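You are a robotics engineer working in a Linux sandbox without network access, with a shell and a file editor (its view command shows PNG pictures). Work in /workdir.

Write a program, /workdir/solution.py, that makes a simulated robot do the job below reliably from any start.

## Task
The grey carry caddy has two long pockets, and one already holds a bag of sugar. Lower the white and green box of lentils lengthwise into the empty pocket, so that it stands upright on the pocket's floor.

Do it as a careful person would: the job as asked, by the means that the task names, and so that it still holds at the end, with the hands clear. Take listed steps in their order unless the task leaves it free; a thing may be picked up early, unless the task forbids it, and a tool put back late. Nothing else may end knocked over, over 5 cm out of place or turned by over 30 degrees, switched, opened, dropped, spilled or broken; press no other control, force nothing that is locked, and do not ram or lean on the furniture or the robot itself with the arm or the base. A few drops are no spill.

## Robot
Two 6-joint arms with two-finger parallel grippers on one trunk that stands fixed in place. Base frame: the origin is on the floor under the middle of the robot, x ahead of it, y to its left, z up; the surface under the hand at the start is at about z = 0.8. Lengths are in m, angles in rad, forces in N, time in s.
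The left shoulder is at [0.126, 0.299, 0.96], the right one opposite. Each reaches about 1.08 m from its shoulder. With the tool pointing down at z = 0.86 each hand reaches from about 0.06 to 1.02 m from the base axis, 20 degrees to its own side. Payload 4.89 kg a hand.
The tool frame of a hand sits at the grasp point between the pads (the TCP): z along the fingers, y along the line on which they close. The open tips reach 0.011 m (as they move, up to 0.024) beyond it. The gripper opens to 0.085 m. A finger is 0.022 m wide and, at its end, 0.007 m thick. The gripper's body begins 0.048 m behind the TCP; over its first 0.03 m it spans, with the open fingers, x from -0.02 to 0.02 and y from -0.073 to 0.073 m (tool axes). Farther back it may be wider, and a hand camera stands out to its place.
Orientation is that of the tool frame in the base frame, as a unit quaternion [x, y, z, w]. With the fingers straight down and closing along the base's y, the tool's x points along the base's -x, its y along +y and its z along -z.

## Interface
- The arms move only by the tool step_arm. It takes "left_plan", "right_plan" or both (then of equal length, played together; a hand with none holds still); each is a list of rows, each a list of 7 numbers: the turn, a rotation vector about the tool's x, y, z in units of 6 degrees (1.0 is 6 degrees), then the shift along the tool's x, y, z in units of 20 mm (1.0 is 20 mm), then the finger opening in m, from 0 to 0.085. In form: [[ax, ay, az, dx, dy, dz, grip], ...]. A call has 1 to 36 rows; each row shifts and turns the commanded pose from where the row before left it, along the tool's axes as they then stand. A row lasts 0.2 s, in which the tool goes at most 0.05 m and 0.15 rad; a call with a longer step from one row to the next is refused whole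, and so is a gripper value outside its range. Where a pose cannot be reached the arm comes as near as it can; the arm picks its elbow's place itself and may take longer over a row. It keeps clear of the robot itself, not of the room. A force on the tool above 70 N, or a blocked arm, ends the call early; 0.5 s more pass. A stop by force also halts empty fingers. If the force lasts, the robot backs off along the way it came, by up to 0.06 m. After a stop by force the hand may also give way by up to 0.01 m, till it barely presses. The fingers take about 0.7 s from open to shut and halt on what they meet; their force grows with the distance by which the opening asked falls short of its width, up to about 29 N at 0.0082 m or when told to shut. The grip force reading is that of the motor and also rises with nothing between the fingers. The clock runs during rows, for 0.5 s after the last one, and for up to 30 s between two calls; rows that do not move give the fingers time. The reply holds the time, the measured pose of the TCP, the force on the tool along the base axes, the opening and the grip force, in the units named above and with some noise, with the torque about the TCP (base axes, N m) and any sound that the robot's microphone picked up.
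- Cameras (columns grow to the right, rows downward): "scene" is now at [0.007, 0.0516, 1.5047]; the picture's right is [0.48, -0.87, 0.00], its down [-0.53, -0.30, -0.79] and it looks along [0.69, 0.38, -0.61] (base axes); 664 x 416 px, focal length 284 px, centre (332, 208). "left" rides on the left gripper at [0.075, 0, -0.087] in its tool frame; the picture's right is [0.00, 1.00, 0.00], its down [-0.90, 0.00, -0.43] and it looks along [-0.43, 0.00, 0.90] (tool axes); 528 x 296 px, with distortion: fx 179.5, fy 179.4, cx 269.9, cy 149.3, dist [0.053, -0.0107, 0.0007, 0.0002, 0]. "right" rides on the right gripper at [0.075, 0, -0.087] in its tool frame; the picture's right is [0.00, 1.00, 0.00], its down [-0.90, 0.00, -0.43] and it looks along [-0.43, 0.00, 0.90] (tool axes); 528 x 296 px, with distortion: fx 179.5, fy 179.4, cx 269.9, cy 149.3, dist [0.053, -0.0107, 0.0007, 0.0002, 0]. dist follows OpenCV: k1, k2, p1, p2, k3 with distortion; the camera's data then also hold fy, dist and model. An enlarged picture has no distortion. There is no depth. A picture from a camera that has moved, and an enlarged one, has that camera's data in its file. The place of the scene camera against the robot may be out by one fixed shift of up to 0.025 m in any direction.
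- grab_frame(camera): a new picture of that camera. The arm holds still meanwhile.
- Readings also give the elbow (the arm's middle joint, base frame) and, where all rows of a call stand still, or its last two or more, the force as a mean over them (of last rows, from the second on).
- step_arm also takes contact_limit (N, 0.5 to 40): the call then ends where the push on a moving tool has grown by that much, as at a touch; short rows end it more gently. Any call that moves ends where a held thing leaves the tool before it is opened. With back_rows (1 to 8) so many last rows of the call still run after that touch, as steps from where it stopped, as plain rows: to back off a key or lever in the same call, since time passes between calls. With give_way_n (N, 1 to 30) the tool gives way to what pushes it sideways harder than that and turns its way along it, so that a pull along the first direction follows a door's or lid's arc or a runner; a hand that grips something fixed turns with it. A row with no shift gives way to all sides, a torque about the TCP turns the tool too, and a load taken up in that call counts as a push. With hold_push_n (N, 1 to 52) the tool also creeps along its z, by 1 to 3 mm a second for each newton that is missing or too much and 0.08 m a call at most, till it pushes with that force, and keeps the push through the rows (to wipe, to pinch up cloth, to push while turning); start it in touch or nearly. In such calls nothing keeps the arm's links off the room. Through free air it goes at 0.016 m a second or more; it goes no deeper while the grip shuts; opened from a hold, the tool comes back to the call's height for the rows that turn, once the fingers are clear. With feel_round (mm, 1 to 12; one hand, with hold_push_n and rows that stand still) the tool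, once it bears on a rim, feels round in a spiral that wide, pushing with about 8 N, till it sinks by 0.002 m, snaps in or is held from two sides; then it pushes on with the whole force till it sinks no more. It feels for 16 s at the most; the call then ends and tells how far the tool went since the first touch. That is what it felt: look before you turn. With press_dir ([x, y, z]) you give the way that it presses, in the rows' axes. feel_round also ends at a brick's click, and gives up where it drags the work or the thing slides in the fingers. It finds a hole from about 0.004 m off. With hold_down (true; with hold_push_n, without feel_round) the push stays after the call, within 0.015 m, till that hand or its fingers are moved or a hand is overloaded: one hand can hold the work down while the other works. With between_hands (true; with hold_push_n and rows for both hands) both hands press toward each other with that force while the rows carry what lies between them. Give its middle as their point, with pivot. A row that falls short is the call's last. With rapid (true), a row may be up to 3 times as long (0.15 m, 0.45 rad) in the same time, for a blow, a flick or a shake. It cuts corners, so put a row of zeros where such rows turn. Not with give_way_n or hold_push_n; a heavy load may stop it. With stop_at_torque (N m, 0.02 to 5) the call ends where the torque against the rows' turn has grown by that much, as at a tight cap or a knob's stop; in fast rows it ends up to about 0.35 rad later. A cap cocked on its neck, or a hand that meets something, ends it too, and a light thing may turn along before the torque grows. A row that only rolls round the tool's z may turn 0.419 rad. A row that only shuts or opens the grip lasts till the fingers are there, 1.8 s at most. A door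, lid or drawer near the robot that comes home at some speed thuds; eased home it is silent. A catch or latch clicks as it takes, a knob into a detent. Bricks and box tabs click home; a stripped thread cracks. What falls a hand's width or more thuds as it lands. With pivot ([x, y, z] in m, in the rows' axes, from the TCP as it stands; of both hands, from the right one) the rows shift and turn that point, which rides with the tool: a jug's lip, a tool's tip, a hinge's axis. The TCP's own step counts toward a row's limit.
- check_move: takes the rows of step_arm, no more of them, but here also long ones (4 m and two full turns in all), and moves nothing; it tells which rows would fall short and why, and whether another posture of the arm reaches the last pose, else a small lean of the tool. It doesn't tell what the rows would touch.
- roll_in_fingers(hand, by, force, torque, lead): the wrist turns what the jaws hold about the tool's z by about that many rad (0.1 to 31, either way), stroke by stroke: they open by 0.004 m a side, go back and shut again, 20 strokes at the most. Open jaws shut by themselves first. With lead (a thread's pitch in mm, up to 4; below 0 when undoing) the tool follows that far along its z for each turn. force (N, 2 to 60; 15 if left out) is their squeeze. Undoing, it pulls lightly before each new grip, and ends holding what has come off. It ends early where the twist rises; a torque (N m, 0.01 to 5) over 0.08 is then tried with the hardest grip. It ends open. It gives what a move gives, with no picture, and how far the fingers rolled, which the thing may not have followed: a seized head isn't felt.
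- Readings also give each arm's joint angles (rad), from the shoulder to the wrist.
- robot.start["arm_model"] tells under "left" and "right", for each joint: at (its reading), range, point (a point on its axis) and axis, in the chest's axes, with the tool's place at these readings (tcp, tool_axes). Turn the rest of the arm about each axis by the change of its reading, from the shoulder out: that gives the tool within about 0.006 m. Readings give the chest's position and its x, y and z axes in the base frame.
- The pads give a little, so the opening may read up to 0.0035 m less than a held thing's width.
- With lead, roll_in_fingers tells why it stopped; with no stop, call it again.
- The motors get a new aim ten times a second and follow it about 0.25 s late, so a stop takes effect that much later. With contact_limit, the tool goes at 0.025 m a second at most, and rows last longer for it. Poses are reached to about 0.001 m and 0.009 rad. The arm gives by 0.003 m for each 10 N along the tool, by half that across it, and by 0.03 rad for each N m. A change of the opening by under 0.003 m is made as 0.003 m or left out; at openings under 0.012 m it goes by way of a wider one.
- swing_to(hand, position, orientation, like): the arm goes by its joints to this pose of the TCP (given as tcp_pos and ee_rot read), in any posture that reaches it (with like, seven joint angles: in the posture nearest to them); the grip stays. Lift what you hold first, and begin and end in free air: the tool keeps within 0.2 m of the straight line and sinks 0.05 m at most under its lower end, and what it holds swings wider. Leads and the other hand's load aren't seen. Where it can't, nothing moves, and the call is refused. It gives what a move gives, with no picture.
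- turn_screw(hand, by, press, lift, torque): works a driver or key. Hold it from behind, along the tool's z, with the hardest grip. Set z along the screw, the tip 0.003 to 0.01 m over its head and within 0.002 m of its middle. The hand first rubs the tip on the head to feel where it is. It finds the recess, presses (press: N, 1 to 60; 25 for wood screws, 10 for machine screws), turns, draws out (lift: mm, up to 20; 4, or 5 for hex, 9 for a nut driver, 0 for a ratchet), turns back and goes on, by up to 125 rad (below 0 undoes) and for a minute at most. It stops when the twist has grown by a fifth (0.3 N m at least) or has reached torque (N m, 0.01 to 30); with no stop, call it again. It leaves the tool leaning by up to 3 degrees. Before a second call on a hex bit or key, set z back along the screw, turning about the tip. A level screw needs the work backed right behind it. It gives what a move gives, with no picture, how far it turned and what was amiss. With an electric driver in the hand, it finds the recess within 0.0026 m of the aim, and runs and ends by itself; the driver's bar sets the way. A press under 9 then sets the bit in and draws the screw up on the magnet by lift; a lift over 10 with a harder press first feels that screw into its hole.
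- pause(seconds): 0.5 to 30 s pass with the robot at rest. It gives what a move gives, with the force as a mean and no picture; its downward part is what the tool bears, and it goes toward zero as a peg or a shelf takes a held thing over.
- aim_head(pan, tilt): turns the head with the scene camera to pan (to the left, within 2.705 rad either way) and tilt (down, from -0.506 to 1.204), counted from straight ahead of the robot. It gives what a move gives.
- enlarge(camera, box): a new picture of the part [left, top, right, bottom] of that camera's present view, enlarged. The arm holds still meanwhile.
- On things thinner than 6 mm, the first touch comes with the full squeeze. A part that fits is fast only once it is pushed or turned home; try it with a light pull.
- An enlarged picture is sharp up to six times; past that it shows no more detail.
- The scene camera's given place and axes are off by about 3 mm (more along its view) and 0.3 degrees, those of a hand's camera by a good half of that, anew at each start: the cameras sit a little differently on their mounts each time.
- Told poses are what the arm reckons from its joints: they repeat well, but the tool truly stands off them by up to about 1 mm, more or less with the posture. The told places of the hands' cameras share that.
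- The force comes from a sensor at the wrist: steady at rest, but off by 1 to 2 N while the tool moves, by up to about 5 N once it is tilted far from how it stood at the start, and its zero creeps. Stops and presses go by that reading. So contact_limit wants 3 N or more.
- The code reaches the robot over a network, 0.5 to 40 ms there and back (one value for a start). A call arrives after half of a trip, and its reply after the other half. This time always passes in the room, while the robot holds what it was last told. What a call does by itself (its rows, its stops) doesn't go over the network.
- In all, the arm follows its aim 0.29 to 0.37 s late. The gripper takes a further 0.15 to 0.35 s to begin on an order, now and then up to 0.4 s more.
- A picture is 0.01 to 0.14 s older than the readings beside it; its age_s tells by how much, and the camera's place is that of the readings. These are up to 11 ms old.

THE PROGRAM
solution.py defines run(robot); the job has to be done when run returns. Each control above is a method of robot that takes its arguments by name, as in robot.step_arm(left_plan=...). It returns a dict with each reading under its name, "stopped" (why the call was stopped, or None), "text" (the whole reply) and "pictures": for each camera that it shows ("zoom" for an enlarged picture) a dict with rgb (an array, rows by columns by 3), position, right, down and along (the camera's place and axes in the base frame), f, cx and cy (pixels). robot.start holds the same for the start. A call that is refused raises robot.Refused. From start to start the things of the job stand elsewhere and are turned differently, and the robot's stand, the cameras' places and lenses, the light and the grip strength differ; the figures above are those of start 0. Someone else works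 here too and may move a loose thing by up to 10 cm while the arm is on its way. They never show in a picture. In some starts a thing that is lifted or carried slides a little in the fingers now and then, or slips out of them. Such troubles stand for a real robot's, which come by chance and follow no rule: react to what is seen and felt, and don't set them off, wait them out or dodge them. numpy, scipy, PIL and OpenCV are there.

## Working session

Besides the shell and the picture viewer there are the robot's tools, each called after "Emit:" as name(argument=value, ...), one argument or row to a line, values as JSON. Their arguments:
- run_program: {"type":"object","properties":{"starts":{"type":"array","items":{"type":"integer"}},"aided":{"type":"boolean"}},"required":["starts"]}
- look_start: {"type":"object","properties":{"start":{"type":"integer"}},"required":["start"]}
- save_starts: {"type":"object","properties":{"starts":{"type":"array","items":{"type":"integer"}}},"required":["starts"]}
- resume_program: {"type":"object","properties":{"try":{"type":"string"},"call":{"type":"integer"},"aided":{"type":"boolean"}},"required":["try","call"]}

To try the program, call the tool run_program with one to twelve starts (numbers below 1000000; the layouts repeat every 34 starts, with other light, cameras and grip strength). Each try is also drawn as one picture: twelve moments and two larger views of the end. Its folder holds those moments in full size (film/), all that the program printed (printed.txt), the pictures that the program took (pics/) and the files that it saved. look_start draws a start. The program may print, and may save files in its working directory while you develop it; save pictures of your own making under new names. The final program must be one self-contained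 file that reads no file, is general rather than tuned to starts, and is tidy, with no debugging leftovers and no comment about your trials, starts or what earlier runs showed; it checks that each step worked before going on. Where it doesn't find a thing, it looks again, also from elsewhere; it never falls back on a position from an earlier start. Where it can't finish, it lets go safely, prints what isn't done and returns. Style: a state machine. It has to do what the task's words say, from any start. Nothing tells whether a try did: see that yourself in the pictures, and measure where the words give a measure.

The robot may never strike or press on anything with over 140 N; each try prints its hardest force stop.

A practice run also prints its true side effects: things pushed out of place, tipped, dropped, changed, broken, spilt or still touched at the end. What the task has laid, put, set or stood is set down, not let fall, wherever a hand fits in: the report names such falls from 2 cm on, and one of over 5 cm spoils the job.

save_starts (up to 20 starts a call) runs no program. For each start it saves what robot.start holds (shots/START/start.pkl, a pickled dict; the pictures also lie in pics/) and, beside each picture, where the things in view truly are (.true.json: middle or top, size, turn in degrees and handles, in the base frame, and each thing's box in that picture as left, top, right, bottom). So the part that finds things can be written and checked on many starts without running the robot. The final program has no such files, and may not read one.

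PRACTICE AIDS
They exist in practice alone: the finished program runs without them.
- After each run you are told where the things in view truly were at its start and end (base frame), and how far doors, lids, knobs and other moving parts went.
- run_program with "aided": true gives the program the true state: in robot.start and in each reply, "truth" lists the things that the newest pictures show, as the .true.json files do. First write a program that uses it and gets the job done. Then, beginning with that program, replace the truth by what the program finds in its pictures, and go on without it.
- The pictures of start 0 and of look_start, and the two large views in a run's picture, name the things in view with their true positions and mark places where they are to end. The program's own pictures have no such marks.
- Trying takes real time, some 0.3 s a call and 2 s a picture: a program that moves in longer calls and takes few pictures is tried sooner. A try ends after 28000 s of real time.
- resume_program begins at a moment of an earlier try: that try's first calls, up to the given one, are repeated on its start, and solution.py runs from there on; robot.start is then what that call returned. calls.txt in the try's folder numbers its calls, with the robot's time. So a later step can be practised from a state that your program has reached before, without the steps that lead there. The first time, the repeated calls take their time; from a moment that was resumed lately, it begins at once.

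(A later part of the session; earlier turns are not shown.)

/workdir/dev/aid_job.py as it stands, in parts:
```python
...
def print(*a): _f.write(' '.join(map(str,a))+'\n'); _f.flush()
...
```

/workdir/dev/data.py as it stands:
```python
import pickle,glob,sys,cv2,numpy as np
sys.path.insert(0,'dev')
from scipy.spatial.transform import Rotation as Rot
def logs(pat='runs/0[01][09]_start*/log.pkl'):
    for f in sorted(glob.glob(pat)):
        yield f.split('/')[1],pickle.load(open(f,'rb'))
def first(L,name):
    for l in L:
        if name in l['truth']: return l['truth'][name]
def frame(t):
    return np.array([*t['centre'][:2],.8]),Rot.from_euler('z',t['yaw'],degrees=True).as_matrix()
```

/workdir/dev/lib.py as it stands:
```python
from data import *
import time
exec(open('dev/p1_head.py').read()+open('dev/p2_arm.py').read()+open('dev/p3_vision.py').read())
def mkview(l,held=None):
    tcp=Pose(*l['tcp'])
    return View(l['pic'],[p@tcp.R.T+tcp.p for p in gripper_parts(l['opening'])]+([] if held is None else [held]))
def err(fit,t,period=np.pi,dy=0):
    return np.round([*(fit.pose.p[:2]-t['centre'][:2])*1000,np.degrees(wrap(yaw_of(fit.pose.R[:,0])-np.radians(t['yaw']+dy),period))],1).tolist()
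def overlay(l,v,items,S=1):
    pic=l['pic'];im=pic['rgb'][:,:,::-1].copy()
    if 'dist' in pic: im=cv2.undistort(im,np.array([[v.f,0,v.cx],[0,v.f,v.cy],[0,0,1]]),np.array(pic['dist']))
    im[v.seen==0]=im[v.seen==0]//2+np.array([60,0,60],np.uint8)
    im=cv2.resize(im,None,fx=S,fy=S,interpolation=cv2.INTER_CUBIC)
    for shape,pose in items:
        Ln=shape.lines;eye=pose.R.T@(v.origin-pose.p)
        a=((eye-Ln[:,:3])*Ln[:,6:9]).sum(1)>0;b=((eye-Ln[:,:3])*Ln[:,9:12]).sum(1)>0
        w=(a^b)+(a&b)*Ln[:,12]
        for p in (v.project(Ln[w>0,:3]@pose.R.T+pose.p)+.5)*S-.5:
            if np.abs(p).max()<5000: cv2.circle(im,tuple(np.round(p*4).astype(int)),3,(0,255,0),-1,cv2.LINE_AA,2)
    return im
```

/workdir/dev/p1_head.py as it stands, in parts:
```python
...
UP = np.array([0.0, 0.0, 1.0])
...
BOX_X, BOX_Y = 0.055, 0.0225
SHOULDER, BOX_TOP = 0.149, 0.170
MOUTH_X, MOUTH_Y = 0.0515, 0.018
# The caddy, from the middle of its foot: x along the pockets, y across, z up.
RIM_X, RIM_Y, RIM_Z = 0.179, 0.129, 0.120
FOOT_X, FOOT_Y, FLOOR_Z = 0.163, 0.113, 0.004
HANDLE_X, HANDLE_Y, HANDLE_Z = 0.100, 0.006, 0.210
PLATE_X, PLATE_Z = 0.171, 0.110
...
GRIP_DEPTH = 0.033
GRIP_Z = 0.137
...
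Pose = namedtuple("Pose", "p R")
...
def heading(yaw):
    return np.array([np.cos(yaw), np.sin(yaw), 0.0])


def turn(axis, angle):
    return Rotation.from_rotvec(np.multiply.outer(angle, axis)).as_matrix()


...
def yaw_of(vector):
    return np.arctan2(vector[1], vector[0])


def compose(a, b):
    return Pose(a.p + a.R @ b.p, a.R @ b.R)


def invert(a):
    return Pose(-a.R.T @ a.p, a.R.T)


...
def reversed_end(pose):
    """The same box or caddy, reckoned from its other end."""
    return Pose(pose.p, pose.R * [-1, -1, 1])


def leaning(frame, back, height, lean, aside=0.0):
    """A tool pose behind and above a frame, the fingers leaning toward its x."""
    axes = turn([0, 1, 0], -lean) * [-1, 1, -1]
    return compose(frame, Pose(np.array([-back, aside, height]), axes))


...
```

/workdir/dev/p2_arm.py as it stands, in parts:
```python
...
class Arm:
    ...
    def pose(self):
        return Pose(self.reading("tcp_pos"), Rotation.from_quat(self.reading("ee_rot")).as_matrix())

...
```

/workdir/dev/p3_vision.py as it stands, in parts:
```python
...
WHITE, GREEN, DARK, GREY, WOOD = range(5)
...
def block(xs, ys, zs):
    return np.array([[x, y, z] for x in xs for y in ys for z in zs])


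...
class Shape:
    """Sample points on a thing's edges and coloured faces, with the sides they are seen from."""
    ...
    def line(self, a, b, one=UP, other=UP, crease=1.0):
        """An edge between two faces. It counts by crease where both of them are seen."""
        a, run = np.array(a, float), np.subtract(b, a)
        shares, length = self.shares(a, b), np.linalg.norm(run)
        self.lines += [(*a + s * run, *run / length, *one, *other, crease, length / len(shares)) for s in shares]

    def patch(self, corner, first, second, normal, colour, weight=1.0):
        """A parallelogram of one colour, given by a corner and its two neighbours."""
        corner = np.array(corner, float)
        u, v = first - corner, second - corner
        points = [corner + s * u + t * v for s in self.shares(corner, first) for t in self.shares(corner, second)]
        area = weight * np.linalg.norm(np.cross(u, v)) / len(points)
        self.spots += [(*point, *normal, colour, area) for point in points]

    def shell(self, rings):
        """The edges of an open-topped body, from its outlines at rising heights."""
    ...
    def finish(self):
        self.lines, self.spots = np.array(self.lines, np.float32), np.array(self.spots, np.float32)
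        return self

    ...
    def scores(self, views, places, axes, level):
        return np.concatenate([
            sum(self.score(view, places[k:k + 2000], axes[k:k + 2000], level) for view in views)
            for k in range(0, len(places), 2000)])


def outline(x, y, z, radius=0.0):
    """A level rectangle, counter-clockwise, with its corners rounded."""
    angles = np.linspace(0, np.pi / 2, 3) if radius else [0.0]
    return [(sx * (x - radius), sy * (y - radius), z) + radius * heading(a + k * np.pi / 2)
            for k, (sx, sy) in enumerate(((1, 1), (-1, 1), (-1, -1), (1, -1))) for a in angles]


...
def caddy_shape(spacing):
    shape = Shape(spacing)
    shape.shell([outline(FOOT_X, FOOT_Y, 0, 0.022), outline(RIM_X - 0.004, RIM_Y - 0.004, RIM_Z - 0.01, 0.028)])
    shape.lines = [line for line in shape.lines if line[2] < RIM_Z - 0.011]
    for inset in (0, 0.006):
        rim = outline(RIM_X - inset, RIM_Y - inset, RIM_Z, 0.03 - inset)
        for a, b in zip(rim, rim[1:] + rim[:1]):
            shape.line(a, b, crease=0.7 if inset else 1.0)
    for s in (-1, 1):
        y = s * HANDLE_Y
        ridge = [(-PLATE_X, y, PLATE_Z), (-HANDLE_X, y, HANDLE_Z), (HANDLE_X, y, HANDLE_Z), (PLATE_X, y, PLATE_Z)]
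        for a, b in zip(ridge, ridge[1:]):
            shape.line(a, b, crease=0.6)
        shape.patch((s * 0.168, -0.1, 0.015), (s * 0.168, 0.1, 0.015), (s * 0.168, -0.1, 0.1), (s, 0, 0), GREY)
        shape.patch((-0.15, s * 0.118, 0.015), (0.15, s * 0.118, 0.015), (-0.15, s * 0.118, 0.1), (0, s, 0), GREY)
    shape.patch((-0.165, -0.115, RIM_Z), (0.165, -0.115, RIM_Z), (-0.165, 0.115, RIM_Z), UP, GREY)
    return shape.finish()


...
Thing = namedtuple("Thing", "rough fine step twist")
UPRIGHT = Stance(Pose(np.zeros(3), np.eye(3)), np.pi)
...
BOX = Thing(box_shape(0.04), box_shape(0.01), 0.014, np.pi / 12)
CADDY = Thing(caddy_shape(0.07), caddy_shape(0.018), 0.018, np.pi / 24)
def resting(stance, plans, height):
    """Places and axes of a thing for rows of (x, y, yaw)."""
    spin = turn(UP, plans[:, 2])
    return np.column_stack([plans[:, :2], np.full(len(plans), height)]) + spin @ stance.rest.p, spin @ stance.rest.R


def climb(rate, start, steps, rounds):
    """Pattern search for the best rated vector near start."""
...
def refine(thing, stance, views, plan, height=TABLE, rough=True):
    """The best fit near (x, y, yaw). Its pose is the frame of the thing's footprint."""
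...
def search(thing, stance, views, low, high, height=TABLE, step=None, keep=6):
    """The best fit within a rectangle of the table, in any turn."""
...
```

View /workdir/pics/a.png

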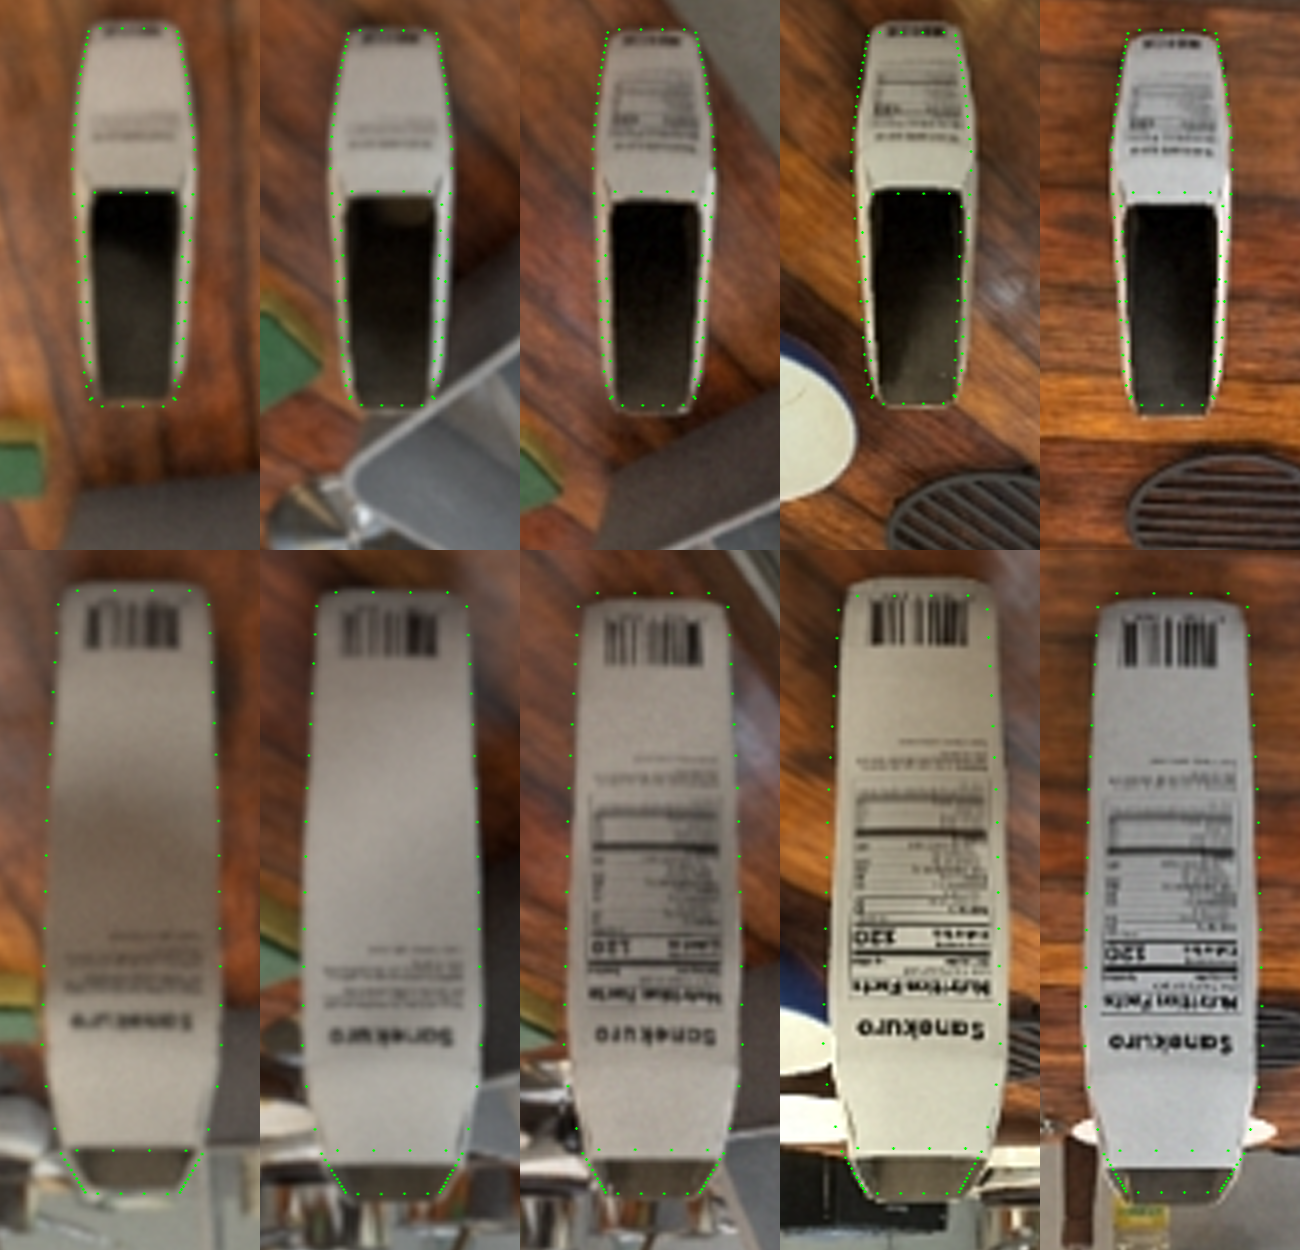

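```bash
cd /workdir && cat > dev/t6.py <<'E'
from lib import *
from scipy.ndimage import uniform_filter1d
def grasp_on(box, lean):
    reach = (GRIP_DEPTH - (BOX_TOP - GRIP_Z) * np.cos(lean)) / np.sin(lean)
    return leaning(box, MOUTH_X - reach, GRIP_Z, lean)
class Print:
    """The print on the held box's narrow side, by which its sliding in the fingers is followed."""
    def __init__(self, view, tool, hold):
        self.hold = hold
        self.points = block([-BOX_X], np.linspace(-0.016, 0.016, 9), np.arange(0.004, 0.146, 0.0015))
        self.marks = [self.read(view, tool, np.zeros((1, 3)), blur) for blur in (2.5, 0.8)]
    def slid(self, slides):
        spin = turn([0, 1, 0], slides[:, 2])
        return self.hold.p + slides[:, [0, 0, 1]] * [1, 0, 1] - spin @ self.hold.p, spin
    def read(self, view, tool, slides, blur):
        places, spin = self.slid(slides)
        box = compose(tool, invert(self.hold))
        points = (self.points @ spin.transpose(0, 2, 1) + places[:, None]) @ box.R.T + box.p
        seen = view.read(view.seen, points).reshape(len(slides), 9, -1)
        light = view.read(cv2.GaussianBlur(view.light, (0, 0), blur), points).reshape(seen.shape)
        seen = uniform_filter1d(seen, 7) > 0.99
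        return ((light - uniform_filter1d(light, 7)) * seen).reshape(len(slides), -1),seen.reshape(len(slides), -1)
    def follow(self, view, tool):
        def rate(slides, level):
            (now,seen),(then,was) = self.read(view, tool, slides, (2.5, 0.8)[level]),self.marks[level]
            return (now @ then[0]) / (np.linalg.norm(now*was, axis=1) * np.linalg.norm(then*seen,axis=1) + 1e-6)*np.sqrt((seen*was).sum(1)/was.sum())
        slides = block(np.arange(-0.012, 0.0201, 0.004), np.arange(-0.03, 0.0061, 0.002), np.arange(-0.2, 0.201, 0.04))
        r=rate(slides, 0)
        out=[]
        for k in np.argsort(-r)[:3]:
            best, score = climb(lambda s: rate(s, 0), slides[k], (0.002, 0.001, 0.02), 2)
            out.append(climb(lambda s: rate(s, 1), best, (0.001, 0.0005, 0.01), 2))
        return max(out,key=lambda o:o[1])
np.set_printoptions(precision=1,suppress=True)
for n,L in logs():
    P=None
    for l in L:
        tool=Pose(*l['tcp'])
        if l['tag']=='shut':
            tb=l['truth']['lentils box'];b=Pose(*frame(tb))
            if b.R[:,0]@tool.R[:,2]<0:b=reversed_end(b)
            hold=compose(invert(b),tool);P=Print(mkview(l),tool,hold)
        if l['tag'] in('lifted','standoff','over','down','released') and P:
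            t=time.time();s,sc=P.follow(mkview(l),tool);t=time.time()-t
            pl,sp=P.slid(s[None]);box=compose(compose(tool,invert(hold)),Pose(pl[0],sp[0]))
            tb=l['truth'].get('lentils box')
            c=box.p+box.R@[0,0,.085]
            print(n[4:],l['tag'],s*[1000,1000,57.3],round(sc,2),tb and (box.R.T@(c-tb['centre'])*1000,tb['tilt']),round(np.degrees(np.arccos(box.R[2,2])),1),l['opening'],round(t,2))
E
python dev/t6.py
```

```text
start0 lifted [0. 0. 0.] 0.97 (array([0. , 0.1, 0.2]), 0) 0.0 0.0568 0.45
start0 standoff [0.  0.5 0. ] 0.96 (array([ 0.6, -0.1,  0.4]), 0) 0.4 0.0568 0.32
start0 over [0.5 0.3 0. ] 0.96 (array([ 0.3, -0.2,  0.4]), 0) 0.2 0.0568 0.33
start0 down [-0.5  3.5 -6.3] 0.72 (array([ 6. , -0.5,  6.3]), 0) 6.5 0.0564 0.33
start0 released [ -5.5 -28.5 -14. ] 0.66 (array([  2.1,  -1.9, -21.9]), 0) 14.3 0.0688 0.36
start2 lifted [-0.5  0.  -0.3] 0.99 (array([0.2, 0.4, 0.2]), 0) 0.0 0.056 0.34
start2 standoff [-1.5 -0.2 -0.6] 0.98 (array([-0.5,  0.6, -0.4]), 0) 0.7 0.056 0.43
start2 over [-1.5 -0.2 -0.3] 0.98 (array([-0.9,  0.5, -0.6]), 0) 0.4 0.056 0.35
start2 down [-1.  -0.5  0. ] 0.78 (array([-0.3,  0.1, -0.4]), 0) 0.1 0.056 0.35
start2 released [-1.   0.3 -2.3] 0.78 (array([ 1.6, -0. ,  1.5]), 0) 2.3 0.0679 0.35
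start1 lifted [ 0.5 -0.5  0.3] 0.97 (array([ 0.6, -0.2, -1. ]), 1) 0.8 0.0473 0.34
start1 standoff [1.  0.  0.6] 0.97 (array([ 0.5, -0.2, -1.2]), 0) 1.0 0.0473 0.32
start1 over [0.5 0.  0. ] 0.97 (array([ 0.5, -0.4, -0.4]), 0) 0.4 0.0473 0.36
start1 down [ -5.    4.  -12.6] 0.82 (array([ 8. ,  0.1, 11.5]), 0) 12.6 0.0473 0.34
start1 released [-3.   2.  -7.7] 0.76 (array([ 4.8, -0.8,  6.7]), 0) 7.8 0.0595 0.33
start10 lifted [0. 0. 0.] 0.99 (array([-1. , -0.2,  0.5]), 0) 0.3 0.0472 0.32
start10 standoff [-1.  -0.2 -0.3] 0.91 (array([-1.5, -0.3, -0.3]), 0) 0.3 0.0472 0.36
start10 over [-2.   0.  -0.6] 0.93 (array([-1.6, -0.8, -0.6]), 0) 0.7 0.0472 0.34
start10 down [-1.5  1.  -4.3] 0.69 (array([ 1.8, -0.5,  3.8]), 0) 4.5 0.0472 0.33
start10 released [-2.5  1.8 -6.3] 0.7 (array([ 2.9, -0.9,  5.9]), 0) 6.7 0.0601 0.34
start12 lifted [-1.  -0.2 -0.3] 0.97 (array([-0.7,  0.3, -0.4]), 0) 0.3 0.0476 0.34
start12 standoff [ 0.5 -0.5  0. ] 0.97 (array([0.4, 0.6, 0.3]), 0) 0.4 0.0476 0.33
start12 over [ 0.5 -0.5  0. ] 0.96 (array([ 0.5,  0.3, -0.7]), 0) 0.1 0.0476 0.33
start12 down [-0.5  2.  -6.6] 0.81 (array([6.5, 0.2, 5.9]), 0) 6.7 0.0476 0.33
start12 released [-1.5  2.3 -8. ] 0.78 (array([7. , 0.1, 7. ]), 0) 8.2 0.06 0.33
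start22 lifted [ 0.5 -3.5  2.6] 0.94 (array([ 0.3, -0. ,  1.1]), 3) 2.4 0.0476 0.38
start22 standoff [-0.5 -3.2  2.6] 0.94 (array([-1.2,  0.2,  0.9]), 3) 2.6 0.0476 0.34
start22 over [ 1.  -4.   3.2] 0.94 (array([-0.5,  0. ,  0.5]), 3) 3.3 0.0476 0.35
start22 down [ 1.  -4.   1.7] 0.68 (array([ 0.6, -0.4,  0.4]), 2) 1.7 0.0476 0.34
start22 released [-7.5 -6.  -6. ] 0.67 (array([ 2.5, -0.4,  6.2]), 0) 6.0 0.0598 0.33
start25 lifted [-1.   0.5 -0.6] 0.98 (array([-0.5, -0.4,  0.9]), 0) 0.8 0.0472 0.38
start25 standoff [ 1.5 -0.2  0.3] 0.96 (array([ 1.4, -0.4, -0.1]), 1) 0.8 0.0472 0.32
start25 over [1.5 0.3 0. ] 0.94 (array([ 1.2, -0.2, -0.5]), 0) 0.1 0.0472 0.35
start25 down [ 1.5  2.  -5.4] 0.73 (array([ 6.9, -0.5,  4.9]), 0) 5.6 0.0472 0.32
start25 released [ -4.    4.  -10.9] 0.73 (array([ 7.4,  0.5, 10.4]), 0) 11.0 0.0592 0.31
start30 lifted [ -5.5 -18.   -4. ] 0.35 (array([ 4.8, -1.1, 38.2]), 1) 3.7 0.0424 0.32
start30 standoff [  2.5  -5.7 -13.5] 0.3 (array([35.6, -1.1, 52.2]), 3) 13.1 0.0424 0.33
start4 lifted [ 22. -25. -16.] 0.3 (array([120. ,  -4.3,  73.3]), 0) 15.9 0.0 0.43
start5 lifted [0.  0.3 0. ] 0.98 (array([ 0.6, -0.1, -0.2]), 0) 0.3 0.0471 0.32
start7 lifted [ 0.   0.5 -0.3] 0.98 (array([0.2, 0.2, 0.3]), 1) 0.4 0.0472 0.35
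start7 standoff [-0.5  0.8 -0.3] 0.93 (array([-0.3, -0.5,  0.4]), 0) 0.2 0.0472 0.33
start7 over [-0.5  0.5 -0.3] 0.95 (array([ 0.1, -0.3,  0.8]), 0) 0.4 0.0472 0.32
start7 down [ -6.5   4.3 -14. ] 0.68 (array([ 8.1, -0.3, 13.3]), 0) 14.0 0.0472 0.34
start7 released [-1.   0.  -0.6] 0.63 (array([-0.9, -0.3,  0.6]), 0) 0.6 0.0596 0.41
```

```bash
cd /workdir && cat > dev/t7.py <<'E'
from lib import *
rows=[]
for n,L in logs():
    if n not in ('010_start22','010_start7','010_start25'): continue
    tc=first(L,'carry caddy');row=[]
    for l in L:
        if l['tag'] in('caddy','standoff'):
            v=mkview(l);p=Pose(*frame(tc))
            im=overlay(l,v,[(CADDY.fine,p)],3)
            row.append(im[:560,550:1100] if l['tag']=='caddy' else im[:560,600:1350])
    rows.append(np.hstack(row))
cv2.imwrite('pics/a.png',np.vstack(rows))
E
python dev/t7.py
```

```text
(no output)
```

View /workdir/pics/a.png

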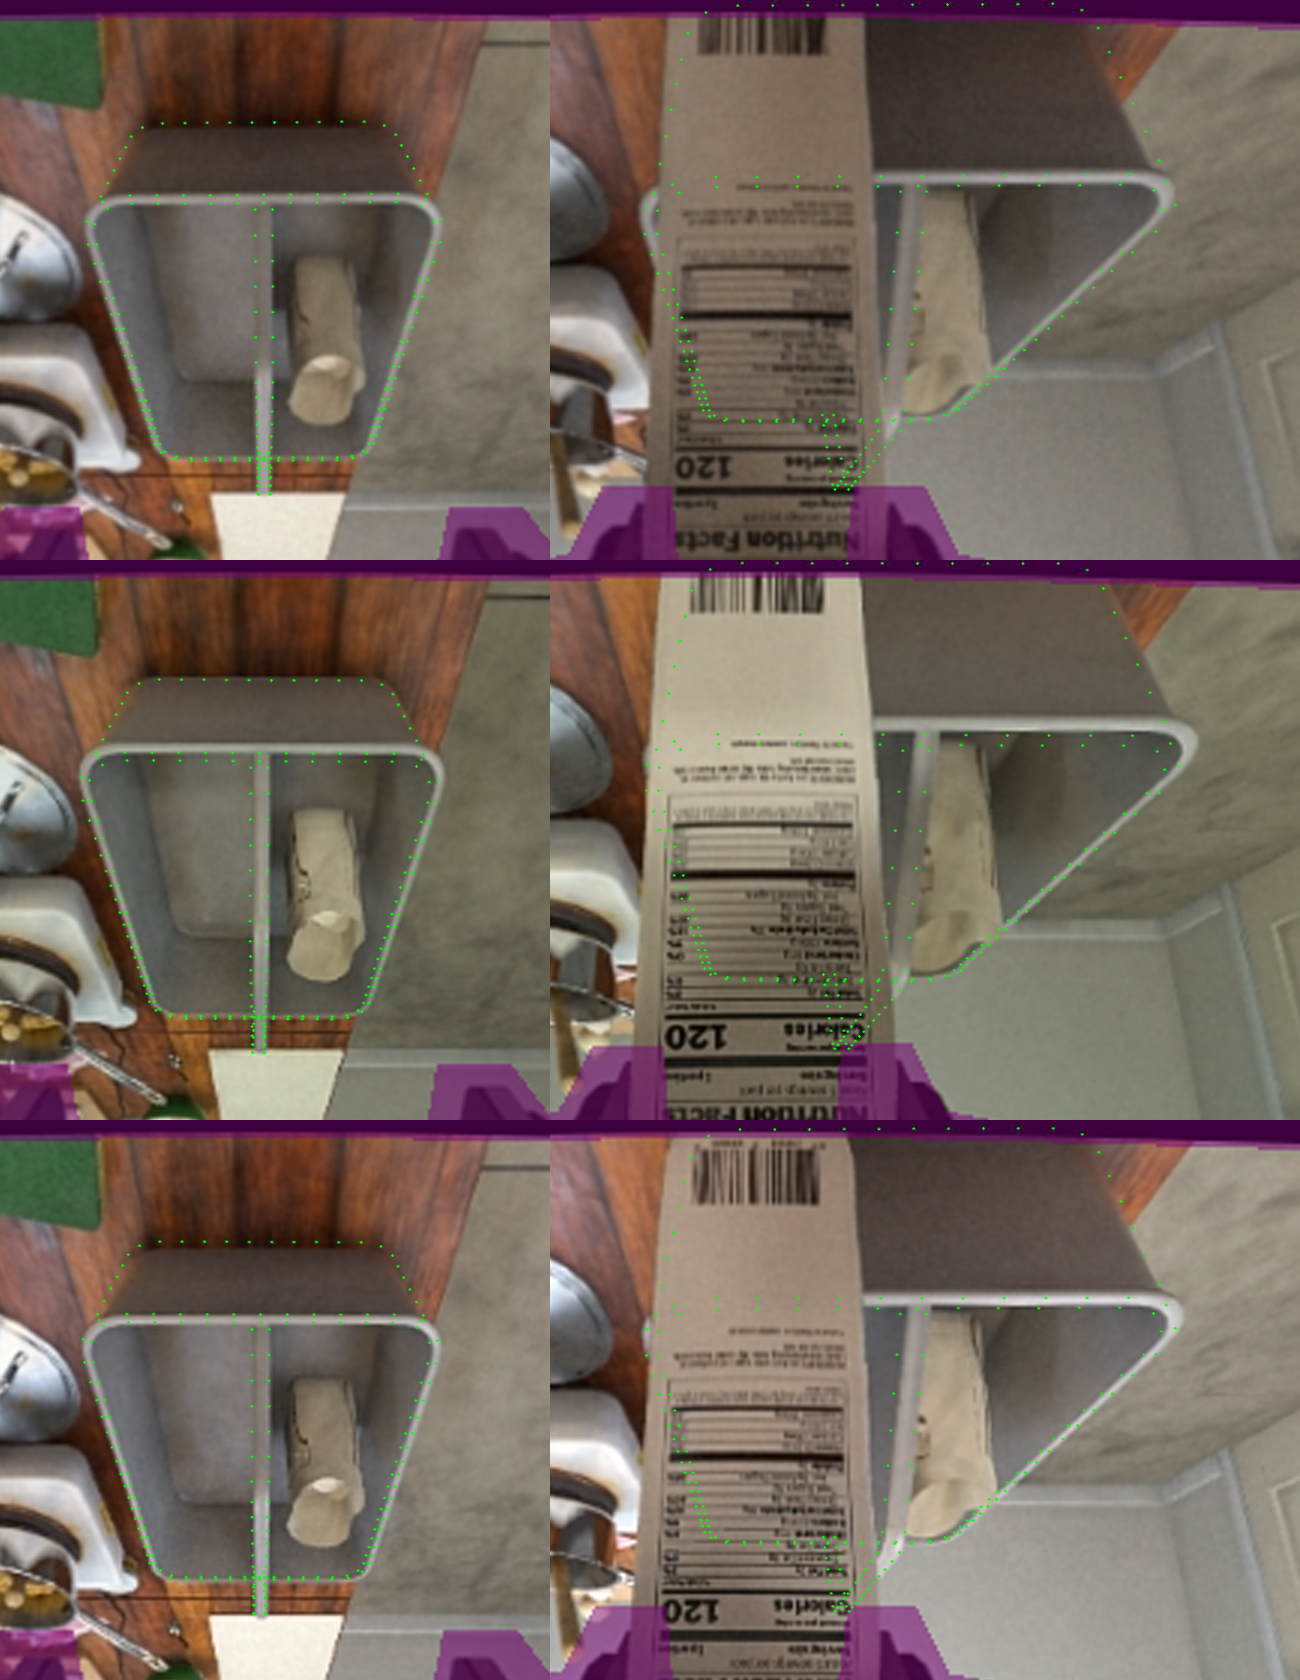

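```bash
cd /workdir && cat > dev/t8.py <<'E'
from lib import *
def cshape(P,spacing=.018):
    shape = Shape(spacing)
    shape.shell([outline(P['fx'], P['fy'], 0, P['fr']), outline(P['wx'], P['wy'], .11, P['fr']+.006)])
    shape.lines = [line for line in shape.lines if line[2] < .109]
    for inset,z in ((0,P['zo']),(P['w'],P['zi'])):
        rim = outline(P['rx'] - inset, P['ry'] - inset, z, P['rr'] - inset)
        for a, b in zip(rim, rim[1:] + rim[:1]):
            shape.line(a, b, crease=0.7 if inset else 1.0)
    for s in (-1, 1):
        y = s * P['hy']
        ridge = [(-P['px'], y, PLATE_Z), (-P['hx'], y, P['hz']), (P['hx'], y, P['hz']), (P['px'], y, PLATE_Z)]
        for a, b in zip(ridge, ridge[1:]):
            shape.line(a, b, crease=0.6)
        shape.patch((s * 0.168, -0.1, 0.015), (s * 0.168, 0.1, 0.015), (s * 0.168, -0.1, 0.1), (s, 0, 0), GREY)
        shape.patch((-0.15, s * 0.118, 0.015), (0.15, s * 0.118, 0.015), (-0.15, s * 0.118, 0.1), (0, s, 0), GREY)
    shape.patch((-0.165, -0.115, RIM_Z), (0.165, -0.115, RIM_Z), (-0.165, 0.115, RIM_Z), UP, GREY)
    return shape.finish()
V=[]
for n,L in logs():
    tc=first(L,'carry caddy');tb=None
    for l in L:
        tb=l['truth'].get('lentils box',tb);held=None
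        if l['tag']=='standoff':
            R=turn(UP,np.radians(tb['yaw']));held=block((-.06,.06),(-.026,.026),(-.088,.088))@R.T+tb['centre']
        if l['tag'] in('caddy','standoff') or (l['tag']=='survey' and l['cam']=='left'):
            V.append([mkview(l,held),np.array([*tc['centre'][:2],np.radians(tc['yaw'])]),l['tag']])
P=dict(fx=.163,fy=.113,fr=.022,wx=.175,wy=.125,rx=.181,ry=.131,rr=.03,w=.006,zo=.118,zi=.119,hy=.005,px=.171,hx=.1,hz=.21)
def ev(P,show=False):
    sh=cshape(P);tot=0;res={}
    for v,pl,tag in V:
        p=pl
        p,_=climb(lambda q:sh.scores([v],*resting(UPRIGHT,q,.8),1),p,(.003,.003,.01),1)
        p,s=climb(lambda q:sh.scores([v],*resting(UPRIGHT,q,.8),2),p,(.0015,.0015,.008),2)
        tot+=s;d=turn(UP,pl[2]).T@[*(p-pl)[:2],0];res.setdefault(tag,[]).append([d[0]*1000,d[1]*1000,np.degrees(p[2]-pl[2]),s*100])
    if show:
        for k,r in res.items(): print(k,np.mean(r,0).round(1),np.std(r,0).round(1),np.min(r,0)[3].round())
    return tot/len(V)
best=ev(P,True);print(best)
for it,st in enumerate((.002,.002,.001)):
    for k in P:
        for sg in (1,-1):
            ok=False
            while True:
                Q=dict(P);Q[k]=round(P[k]+sg*st*(2 if k in('px','hx','rr','fr') else 1),4);e=ev(Q)
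                if e>best+1e-4: best,P,ok=e,Q,True
                else: break
            if ok: break
    print(best,P)
ev(P,True)
E
time python dev/t8.py
```

```text
survey [ 1.  -2.3 -0.1 47.6] [3.1 3.  0.4 6.6] 41.0
caddy [ 0.1  0.5 -0.3 55.4] [2.7 1.7 0.3 2.1] 51.0
standoff [ 1.5  2.8 -0.5 17.6] [2.8 3.6 0.3 1.4] 15.0
0.432499172622232
0.4393404105843537 {'fx': 0.163, 'fy': 0.107, 'fr': 0.022, 'wx': 0.177, 'wy': 0.123, 'rx': 0.181, 'ry': 0.131, 'rr': 0.03, 'w': 0.008, 'zo': 0.118, 'zi': 0.119, 'hy': 0.005, 'px': 0.171, 'hx': 0.096, 'hz': 0.204}
0.4399379543397674 {'fx': 0.163, 'fy': 0.107, 'fr': 0.026, 'wx': 0.177, 'wy': 0.125, 'rx': 0.181, 'ry': 0.131, 'rr': 0.03, 'w': 0.008, 'zo': 0.118, 'zi': 0.119, 'hy': 0.005, 'px': 0.171, 'hx': 0.096, 'hz': 0.204}
0.4442936547263783 {'fx': 0.163, 'fy': 0.109, 'fr': 0.028, 'wx': 0.178, 'wy': 0.125, 'rx': 0.182, 'ry': 0.131, 'rr': 0.032, 'w': 0.008, 'zo': 0.118, 'zi': 0.119, 'hy': 0.006, 'px': 0.171, 'hx': 0.096, 'hz': 0.204}
survey [ 0.4 -2.7 -0.2 47.9] [2.5 2.8 0.4 6.6] 41.0
caddy [ 0.1 -0.2 -0.1 57.6] [2.7 1.6 0.2 1.8] 53.0
standoff [ 1.2  0.6 -0.2 18.5] [2.8 3.2 0.4 1.4] 15.0
real	0m21.486s
user	0m20.927s
sys	0m0.778s
```

```bash
cd /workdir && python - <<'E'
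s=open('dev/p1_head.py').read()
s=s.replace("RIM_X, RIM_Y, RIM_Z = 0.179, 0.129, 0.120","RIM_X, RIM_Y, RIM_Z = 0.182, 0.131, 0.119").replace("0.163, 0.113, 0.004","0.163, 0.109, 0.004").replace("0.100, 0.006, 0.210","0.096, 0.006, 0.204")
open('dev/p1_head.py','w').write(s)
s=open('dev/p3_vision.py').read()
s=s.replace("outline(FOOT_X, FOOT_Y, 0, 0.022), outline(RIM_X - 0.004, RIM_Y - 0.004, RIM_Z - 0.01, 0.028)","outline(FOOT_X, FOOT_Y, 0, 0.028), outline(RIM_X - 0.005, RIM_Y - 0.005, RIM_Z - 0.01, 0.034)").replace("for inset in (0, 0.006):","for inset in (0, 0.008):").replace("RIM_Z, 0.03 - inset","RIM_Z, 0.032 - inset")
open('dev/p3_vision.py','w').write(s)
E
cat > dev/t9.py <<'E'
from lib import *
np.set_printoptions(precision=2,suppress=True)
import copy
def above(shape,z):
    s=copy.copy(shape);s.lines=s.lines[s.lines[:,2]>z];s.spots=s.spots[s.spots[:,2]>z];return s
TOPB=Thing(above(BOX.rough,.12),above(BOX.fine,.12),BOX.step,BOX.twist)
for n,L in logs():
    tc=first(L,'carry caddy');tb=None;out=[n[4:]];cad=None
    for l in L:
        tb=l['truth'].get('lentils box',tb);held=None;tag=l['tag']
        if tag=='caddy':
            v=mkview(l);c=Pose(*frame(tc))
            if c.R[:,0]@l['tcp'][1][:,0]>0:c=reversed_end(c)
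            cad=refine(CADDY,UPRIGHT,[v],[*c.p[:2],yaw_of(c.R[:,0])]).pose
            r=[]
            for side in(-1,1):
                pts=block(np.arange(-.12,.121,.01),side*np.arange(.035,.091,.008),[.06])@cad.R.T+cad.p
                y=v.read(v.yellow,pts);r.append(np.percentile(y,(20,50,80)))
            out.append(f'yellow {r[0]} {r[1]}');v0=v
        if tag=='standoff':
            R=turn(UP,np.radians(tb['yaw']));held=block((-.06,.06),(-.026,.026),(-.088,.088))@R.T+tb['centre']
            v=mkview(l,held);t=time.time()
            f=search(CADDY,UPRIGHT,[v],cad.p-.12,cad.p+.12,step=.012)
            d=cad.R.T@(f.pose.p-cad.p)*1000
            off=[refine(CADDY,UPRIGHT,[v],[*(cad.p+.04*heading(a))[:2],yaw_of(cad.R[:,0])],rough=False).score for a in np.arange(8)*np.pi/4]
            out.append(f'\n   so {d[:2].round()} {f.score:.2f} off {max(off):.2f} {time.time()-t:.1f}s')
        if tag in('final','back'):
            v=mkview(l);p=np.array(tb['centre'])
            f=search(TOPB,UPRIGHT,[v],p-.04,p+.04,height=.804,step=.007)
            out.append(f'{tag} {err(f,tb)} {f.score:.2f}')
            if tag=='final':
                f=search(TOPB,UPRIGHT,[v0],p-.04,p+.04,height=.804,step=.007);out.append(f'empty {f.score:.2f}')
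    print(*out)
E
python dev/t9.py
```

```text
start0 yellow [0.02 0.03 0.05] [0.1  0.12 0.14] 
   so [-51. 149.] 0.20 off 0.16 0.3s back [0.6, 25.8, 0.6] 0.27 final [2.0, 4.5, 1.0] 0.46 empty 0.15
start2 yellow [0.1  0.12 0.14] [0.19 0.21 0.24] 
   so [-51. 133.] 0.21 off 0.18 0.2s back [67.7, 83.8, 21.4] 0.26 final [-1.9, 0.7, 0.5] 0.37 empty 0.07
start1 yellow [0.08 0.1  0.11] [0.16 0.18 0.2 ] 
   so [-52. 131.] 0.21 off 0.18 0.2s back [-11.7, -15.5, 0.5] 0.18 final [-1.5, -2.8, -0.6] 0.42 empty 0.12
start10 yellow [0.08 0.1  0.11] [0.15 0.19 0.21] 
   so [-54. 144.] 0.21 off 0.19 0.2s back [-5.4, -5.4, -1.4] 0.19 final [-0.1, -2.3, 0.4] 0.35 empty 0.08
start12 yellow [0.01 0.04 0.07] [0.12 0.16 0.18] 
   so [-55. 147.] 0.21 off 0.20 0.3s back [27.6, 25.1, 2.2] 0.19 final [4.2, 1.2, 0.9] 0.37 empty 0.15
start14 yellow [-0.03 -0.    0.02] [0.08 0.12 0.14]
start15 yellow [-0.03  0.    0.03] [0.08 0.13 0.15]
start22 yellow [0.03 0.06 0.09] [0.14 0.18 0.2 ] 
   so [-58. 155.] 0.20 off 0.18 0.2s back [18.7, 18.7, 1.8] 0.22 final [4.2, 2.0, 0.5] 0.37 empty 0.13
start23 yellow [0.06 0.09 0.11] [0.16 0.19 0.22]
start25 yellow [0.1  0.11 0.14] [0.19 0.2  0.23] 
   so [-55.  98.] 0.20 off 0.19 0.2s back [-5.8, 29.4, -0.5] 0.36 final [-1.9, -0.5, 0.5] 0.50 empty 0.18
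start30 yellow [-0.03 -0.    0.02] [0.09 0.12 0.13] 
   so [-57. 157.] 0.21 off 0.19 0.2s
start4 yellow [0.04 0.07 0.1 ] [0.14 0.17 0.19]
start5 yellow [-0.01  0.01  0.05] [0.1  0.14 0.16]
start7 yellow [0.01 0.03 0.06] [0.12 0.16 0.18] 
   so [-54. 133.] 0.23 off 0.20 0.2s back [26.5, 32.9, 0.9] 0.23 final [5.5, 3.8, 0.5] 0.39 empty 0.13
```

```bash
cd /workdir && cat > dev/t10.py <<'E'
from lib import *
np.set_printoptions(precision=2,suppress=True,linewidth=200)
def share(shape,v,pose): return v.read(v.seen,shape.lines[:,:3]@pose.R.T+pose.p).mean()
rng=np.random.default_rng(0)
for n,L in logs():
    tc=first(L,'carry caddy');tb=None;out=[n[4:]];cad=None
    for l in L:
        tb=l['truth'].get('lentils box',tb);held=None;tag=l['tag']
        if tag=='standoff':
            cad=Pose(*frame(tc))
            R=turn(UP,np.radians(tb['yaw']));held=block((-.058,.058),(-.025,.025),(-.088,.088))@R.T+tb['centre']
            v=mkview(l,held);y=yaw_of(cad.R[:,0])
            f=refine(CADDY,UPRIGHT,[v],[*cad.p[:2],y],rough=False);r=[]
            for k in range(40):
                p=cad.p+rng.uniform(.015,.1)*heading(rng.uniform(0,6.3))
                g=refine(CADDY,UPRIGHT,[v],[*p[:2],y],rough=False)
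                if np.linalg.norm(g.pose.p-p)<.01: r.append(g.score/share(CADDY.fine,v,g.pose))
            print(n,'so',round(f.score/share(CADDY.fine,v,f.pose),2),round(share(CADDY.fine,v,f.pose),2),np.sort(r)[::-1][:5])
        if tag in('pre','at') :
            b=Pose(*frame(tb));v=mkview(l);y=yaw_of(b.R[:,0]);r=[]
            f=refine(BOX,UPRIGHT,[v],[*b.p[:2],y],rough=False)
            for k in range(40):
                p=b.p+rng.uniform(.015,.1)*heading(rng.uniform(0,6.3))
                g=refine(BOX,UPRIGHT,[v],[*p[:2],y],rough=False)
                if np.linalg.norm(g.pose.p-p)<.01: r.append(g.score)
            if tag=='pre':print(n,tag,round(f.score,2),err(f,tb),np.sort(r)[::-1][:5])
E
python dev/t10.py
```

```text
009_start0 pre 0.43 [0.0, 5.2, 0.4] [0.15 0.1  0.01 0.01 0.01]
009_start0 so 0.57 0.3 [ 0.35  0.33  0.04 -0.01 -0.03]
009_start2 pre 0.22 [-2.2, 2.2, -0.4] [ 0.06  0.03 -0.04 -0.24 -0.25]
009_start2 so 0.56 0.34 [0.4  0.31 0.31 0.18 0.17]
010_start1 pre 0.34 [-1.7, -1.4, -0.6] [-0.02 -0.02 -0.03 -0.04 -0.12]
010_start1 so 0.49 0.38 [0.33 0.33 0.33 0.3  0.21]
010_start10 pre 0.62 [-1.8, 2.2, -1.0] [ 0.34  0.33  0.3   0.07 -0.09]
010_start10 so 0.5 0.37 [0.33 0.32 0.32 0.29 0.18]
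010_start12 pre 0.52 [-0.8, 1.7, 1.4] [ 0.45  0.41  0.07 -0.01 -0.02]
010_start12 so 0.53 0.39 [ 0.32  0.2   0.03 -0.02]
010_start22 pre 0.37 [3.5, 2.5, 1.8] [0.27 0.27 0.12 0.1  0.07]
010_start22 so 0.53 0.35 [ 0.29  0.    0.   -0.03]
010_start25 pre 0.37 [-2.2, 0.4, 0.0] [0.28 0.2  0.19 0.18 0.16]
010_start25 so 0.5 0.41 [ 0.15  0.05 -0.  ]
010_start30 pre 0.54 [-1.8, -1.7, 0.0] [ 0.25  0.2   0.1  -0.   -0.07]
010_start30 so 0.58 0.35 [0.39 0.36 0.31 0.3  0.18]
010_start4 pre 0.23 [-0.4, -1.4, -0.6] [ 0.12  0.01 -0.   -0.07 -0.08]
010_start5 pre 0.35 [0.0, 1.4, 0.0] [ 0.34  0.21  0.02 -0.01 -0.03]
010_start7 pre 0.54 [1.4, -1.0, 0.9] [0.42 0.36 0.1  0.05 0.  ]
010_start7 so 0.54 0.39 [0.36 0.32 0.31 0.3  0.21]
```

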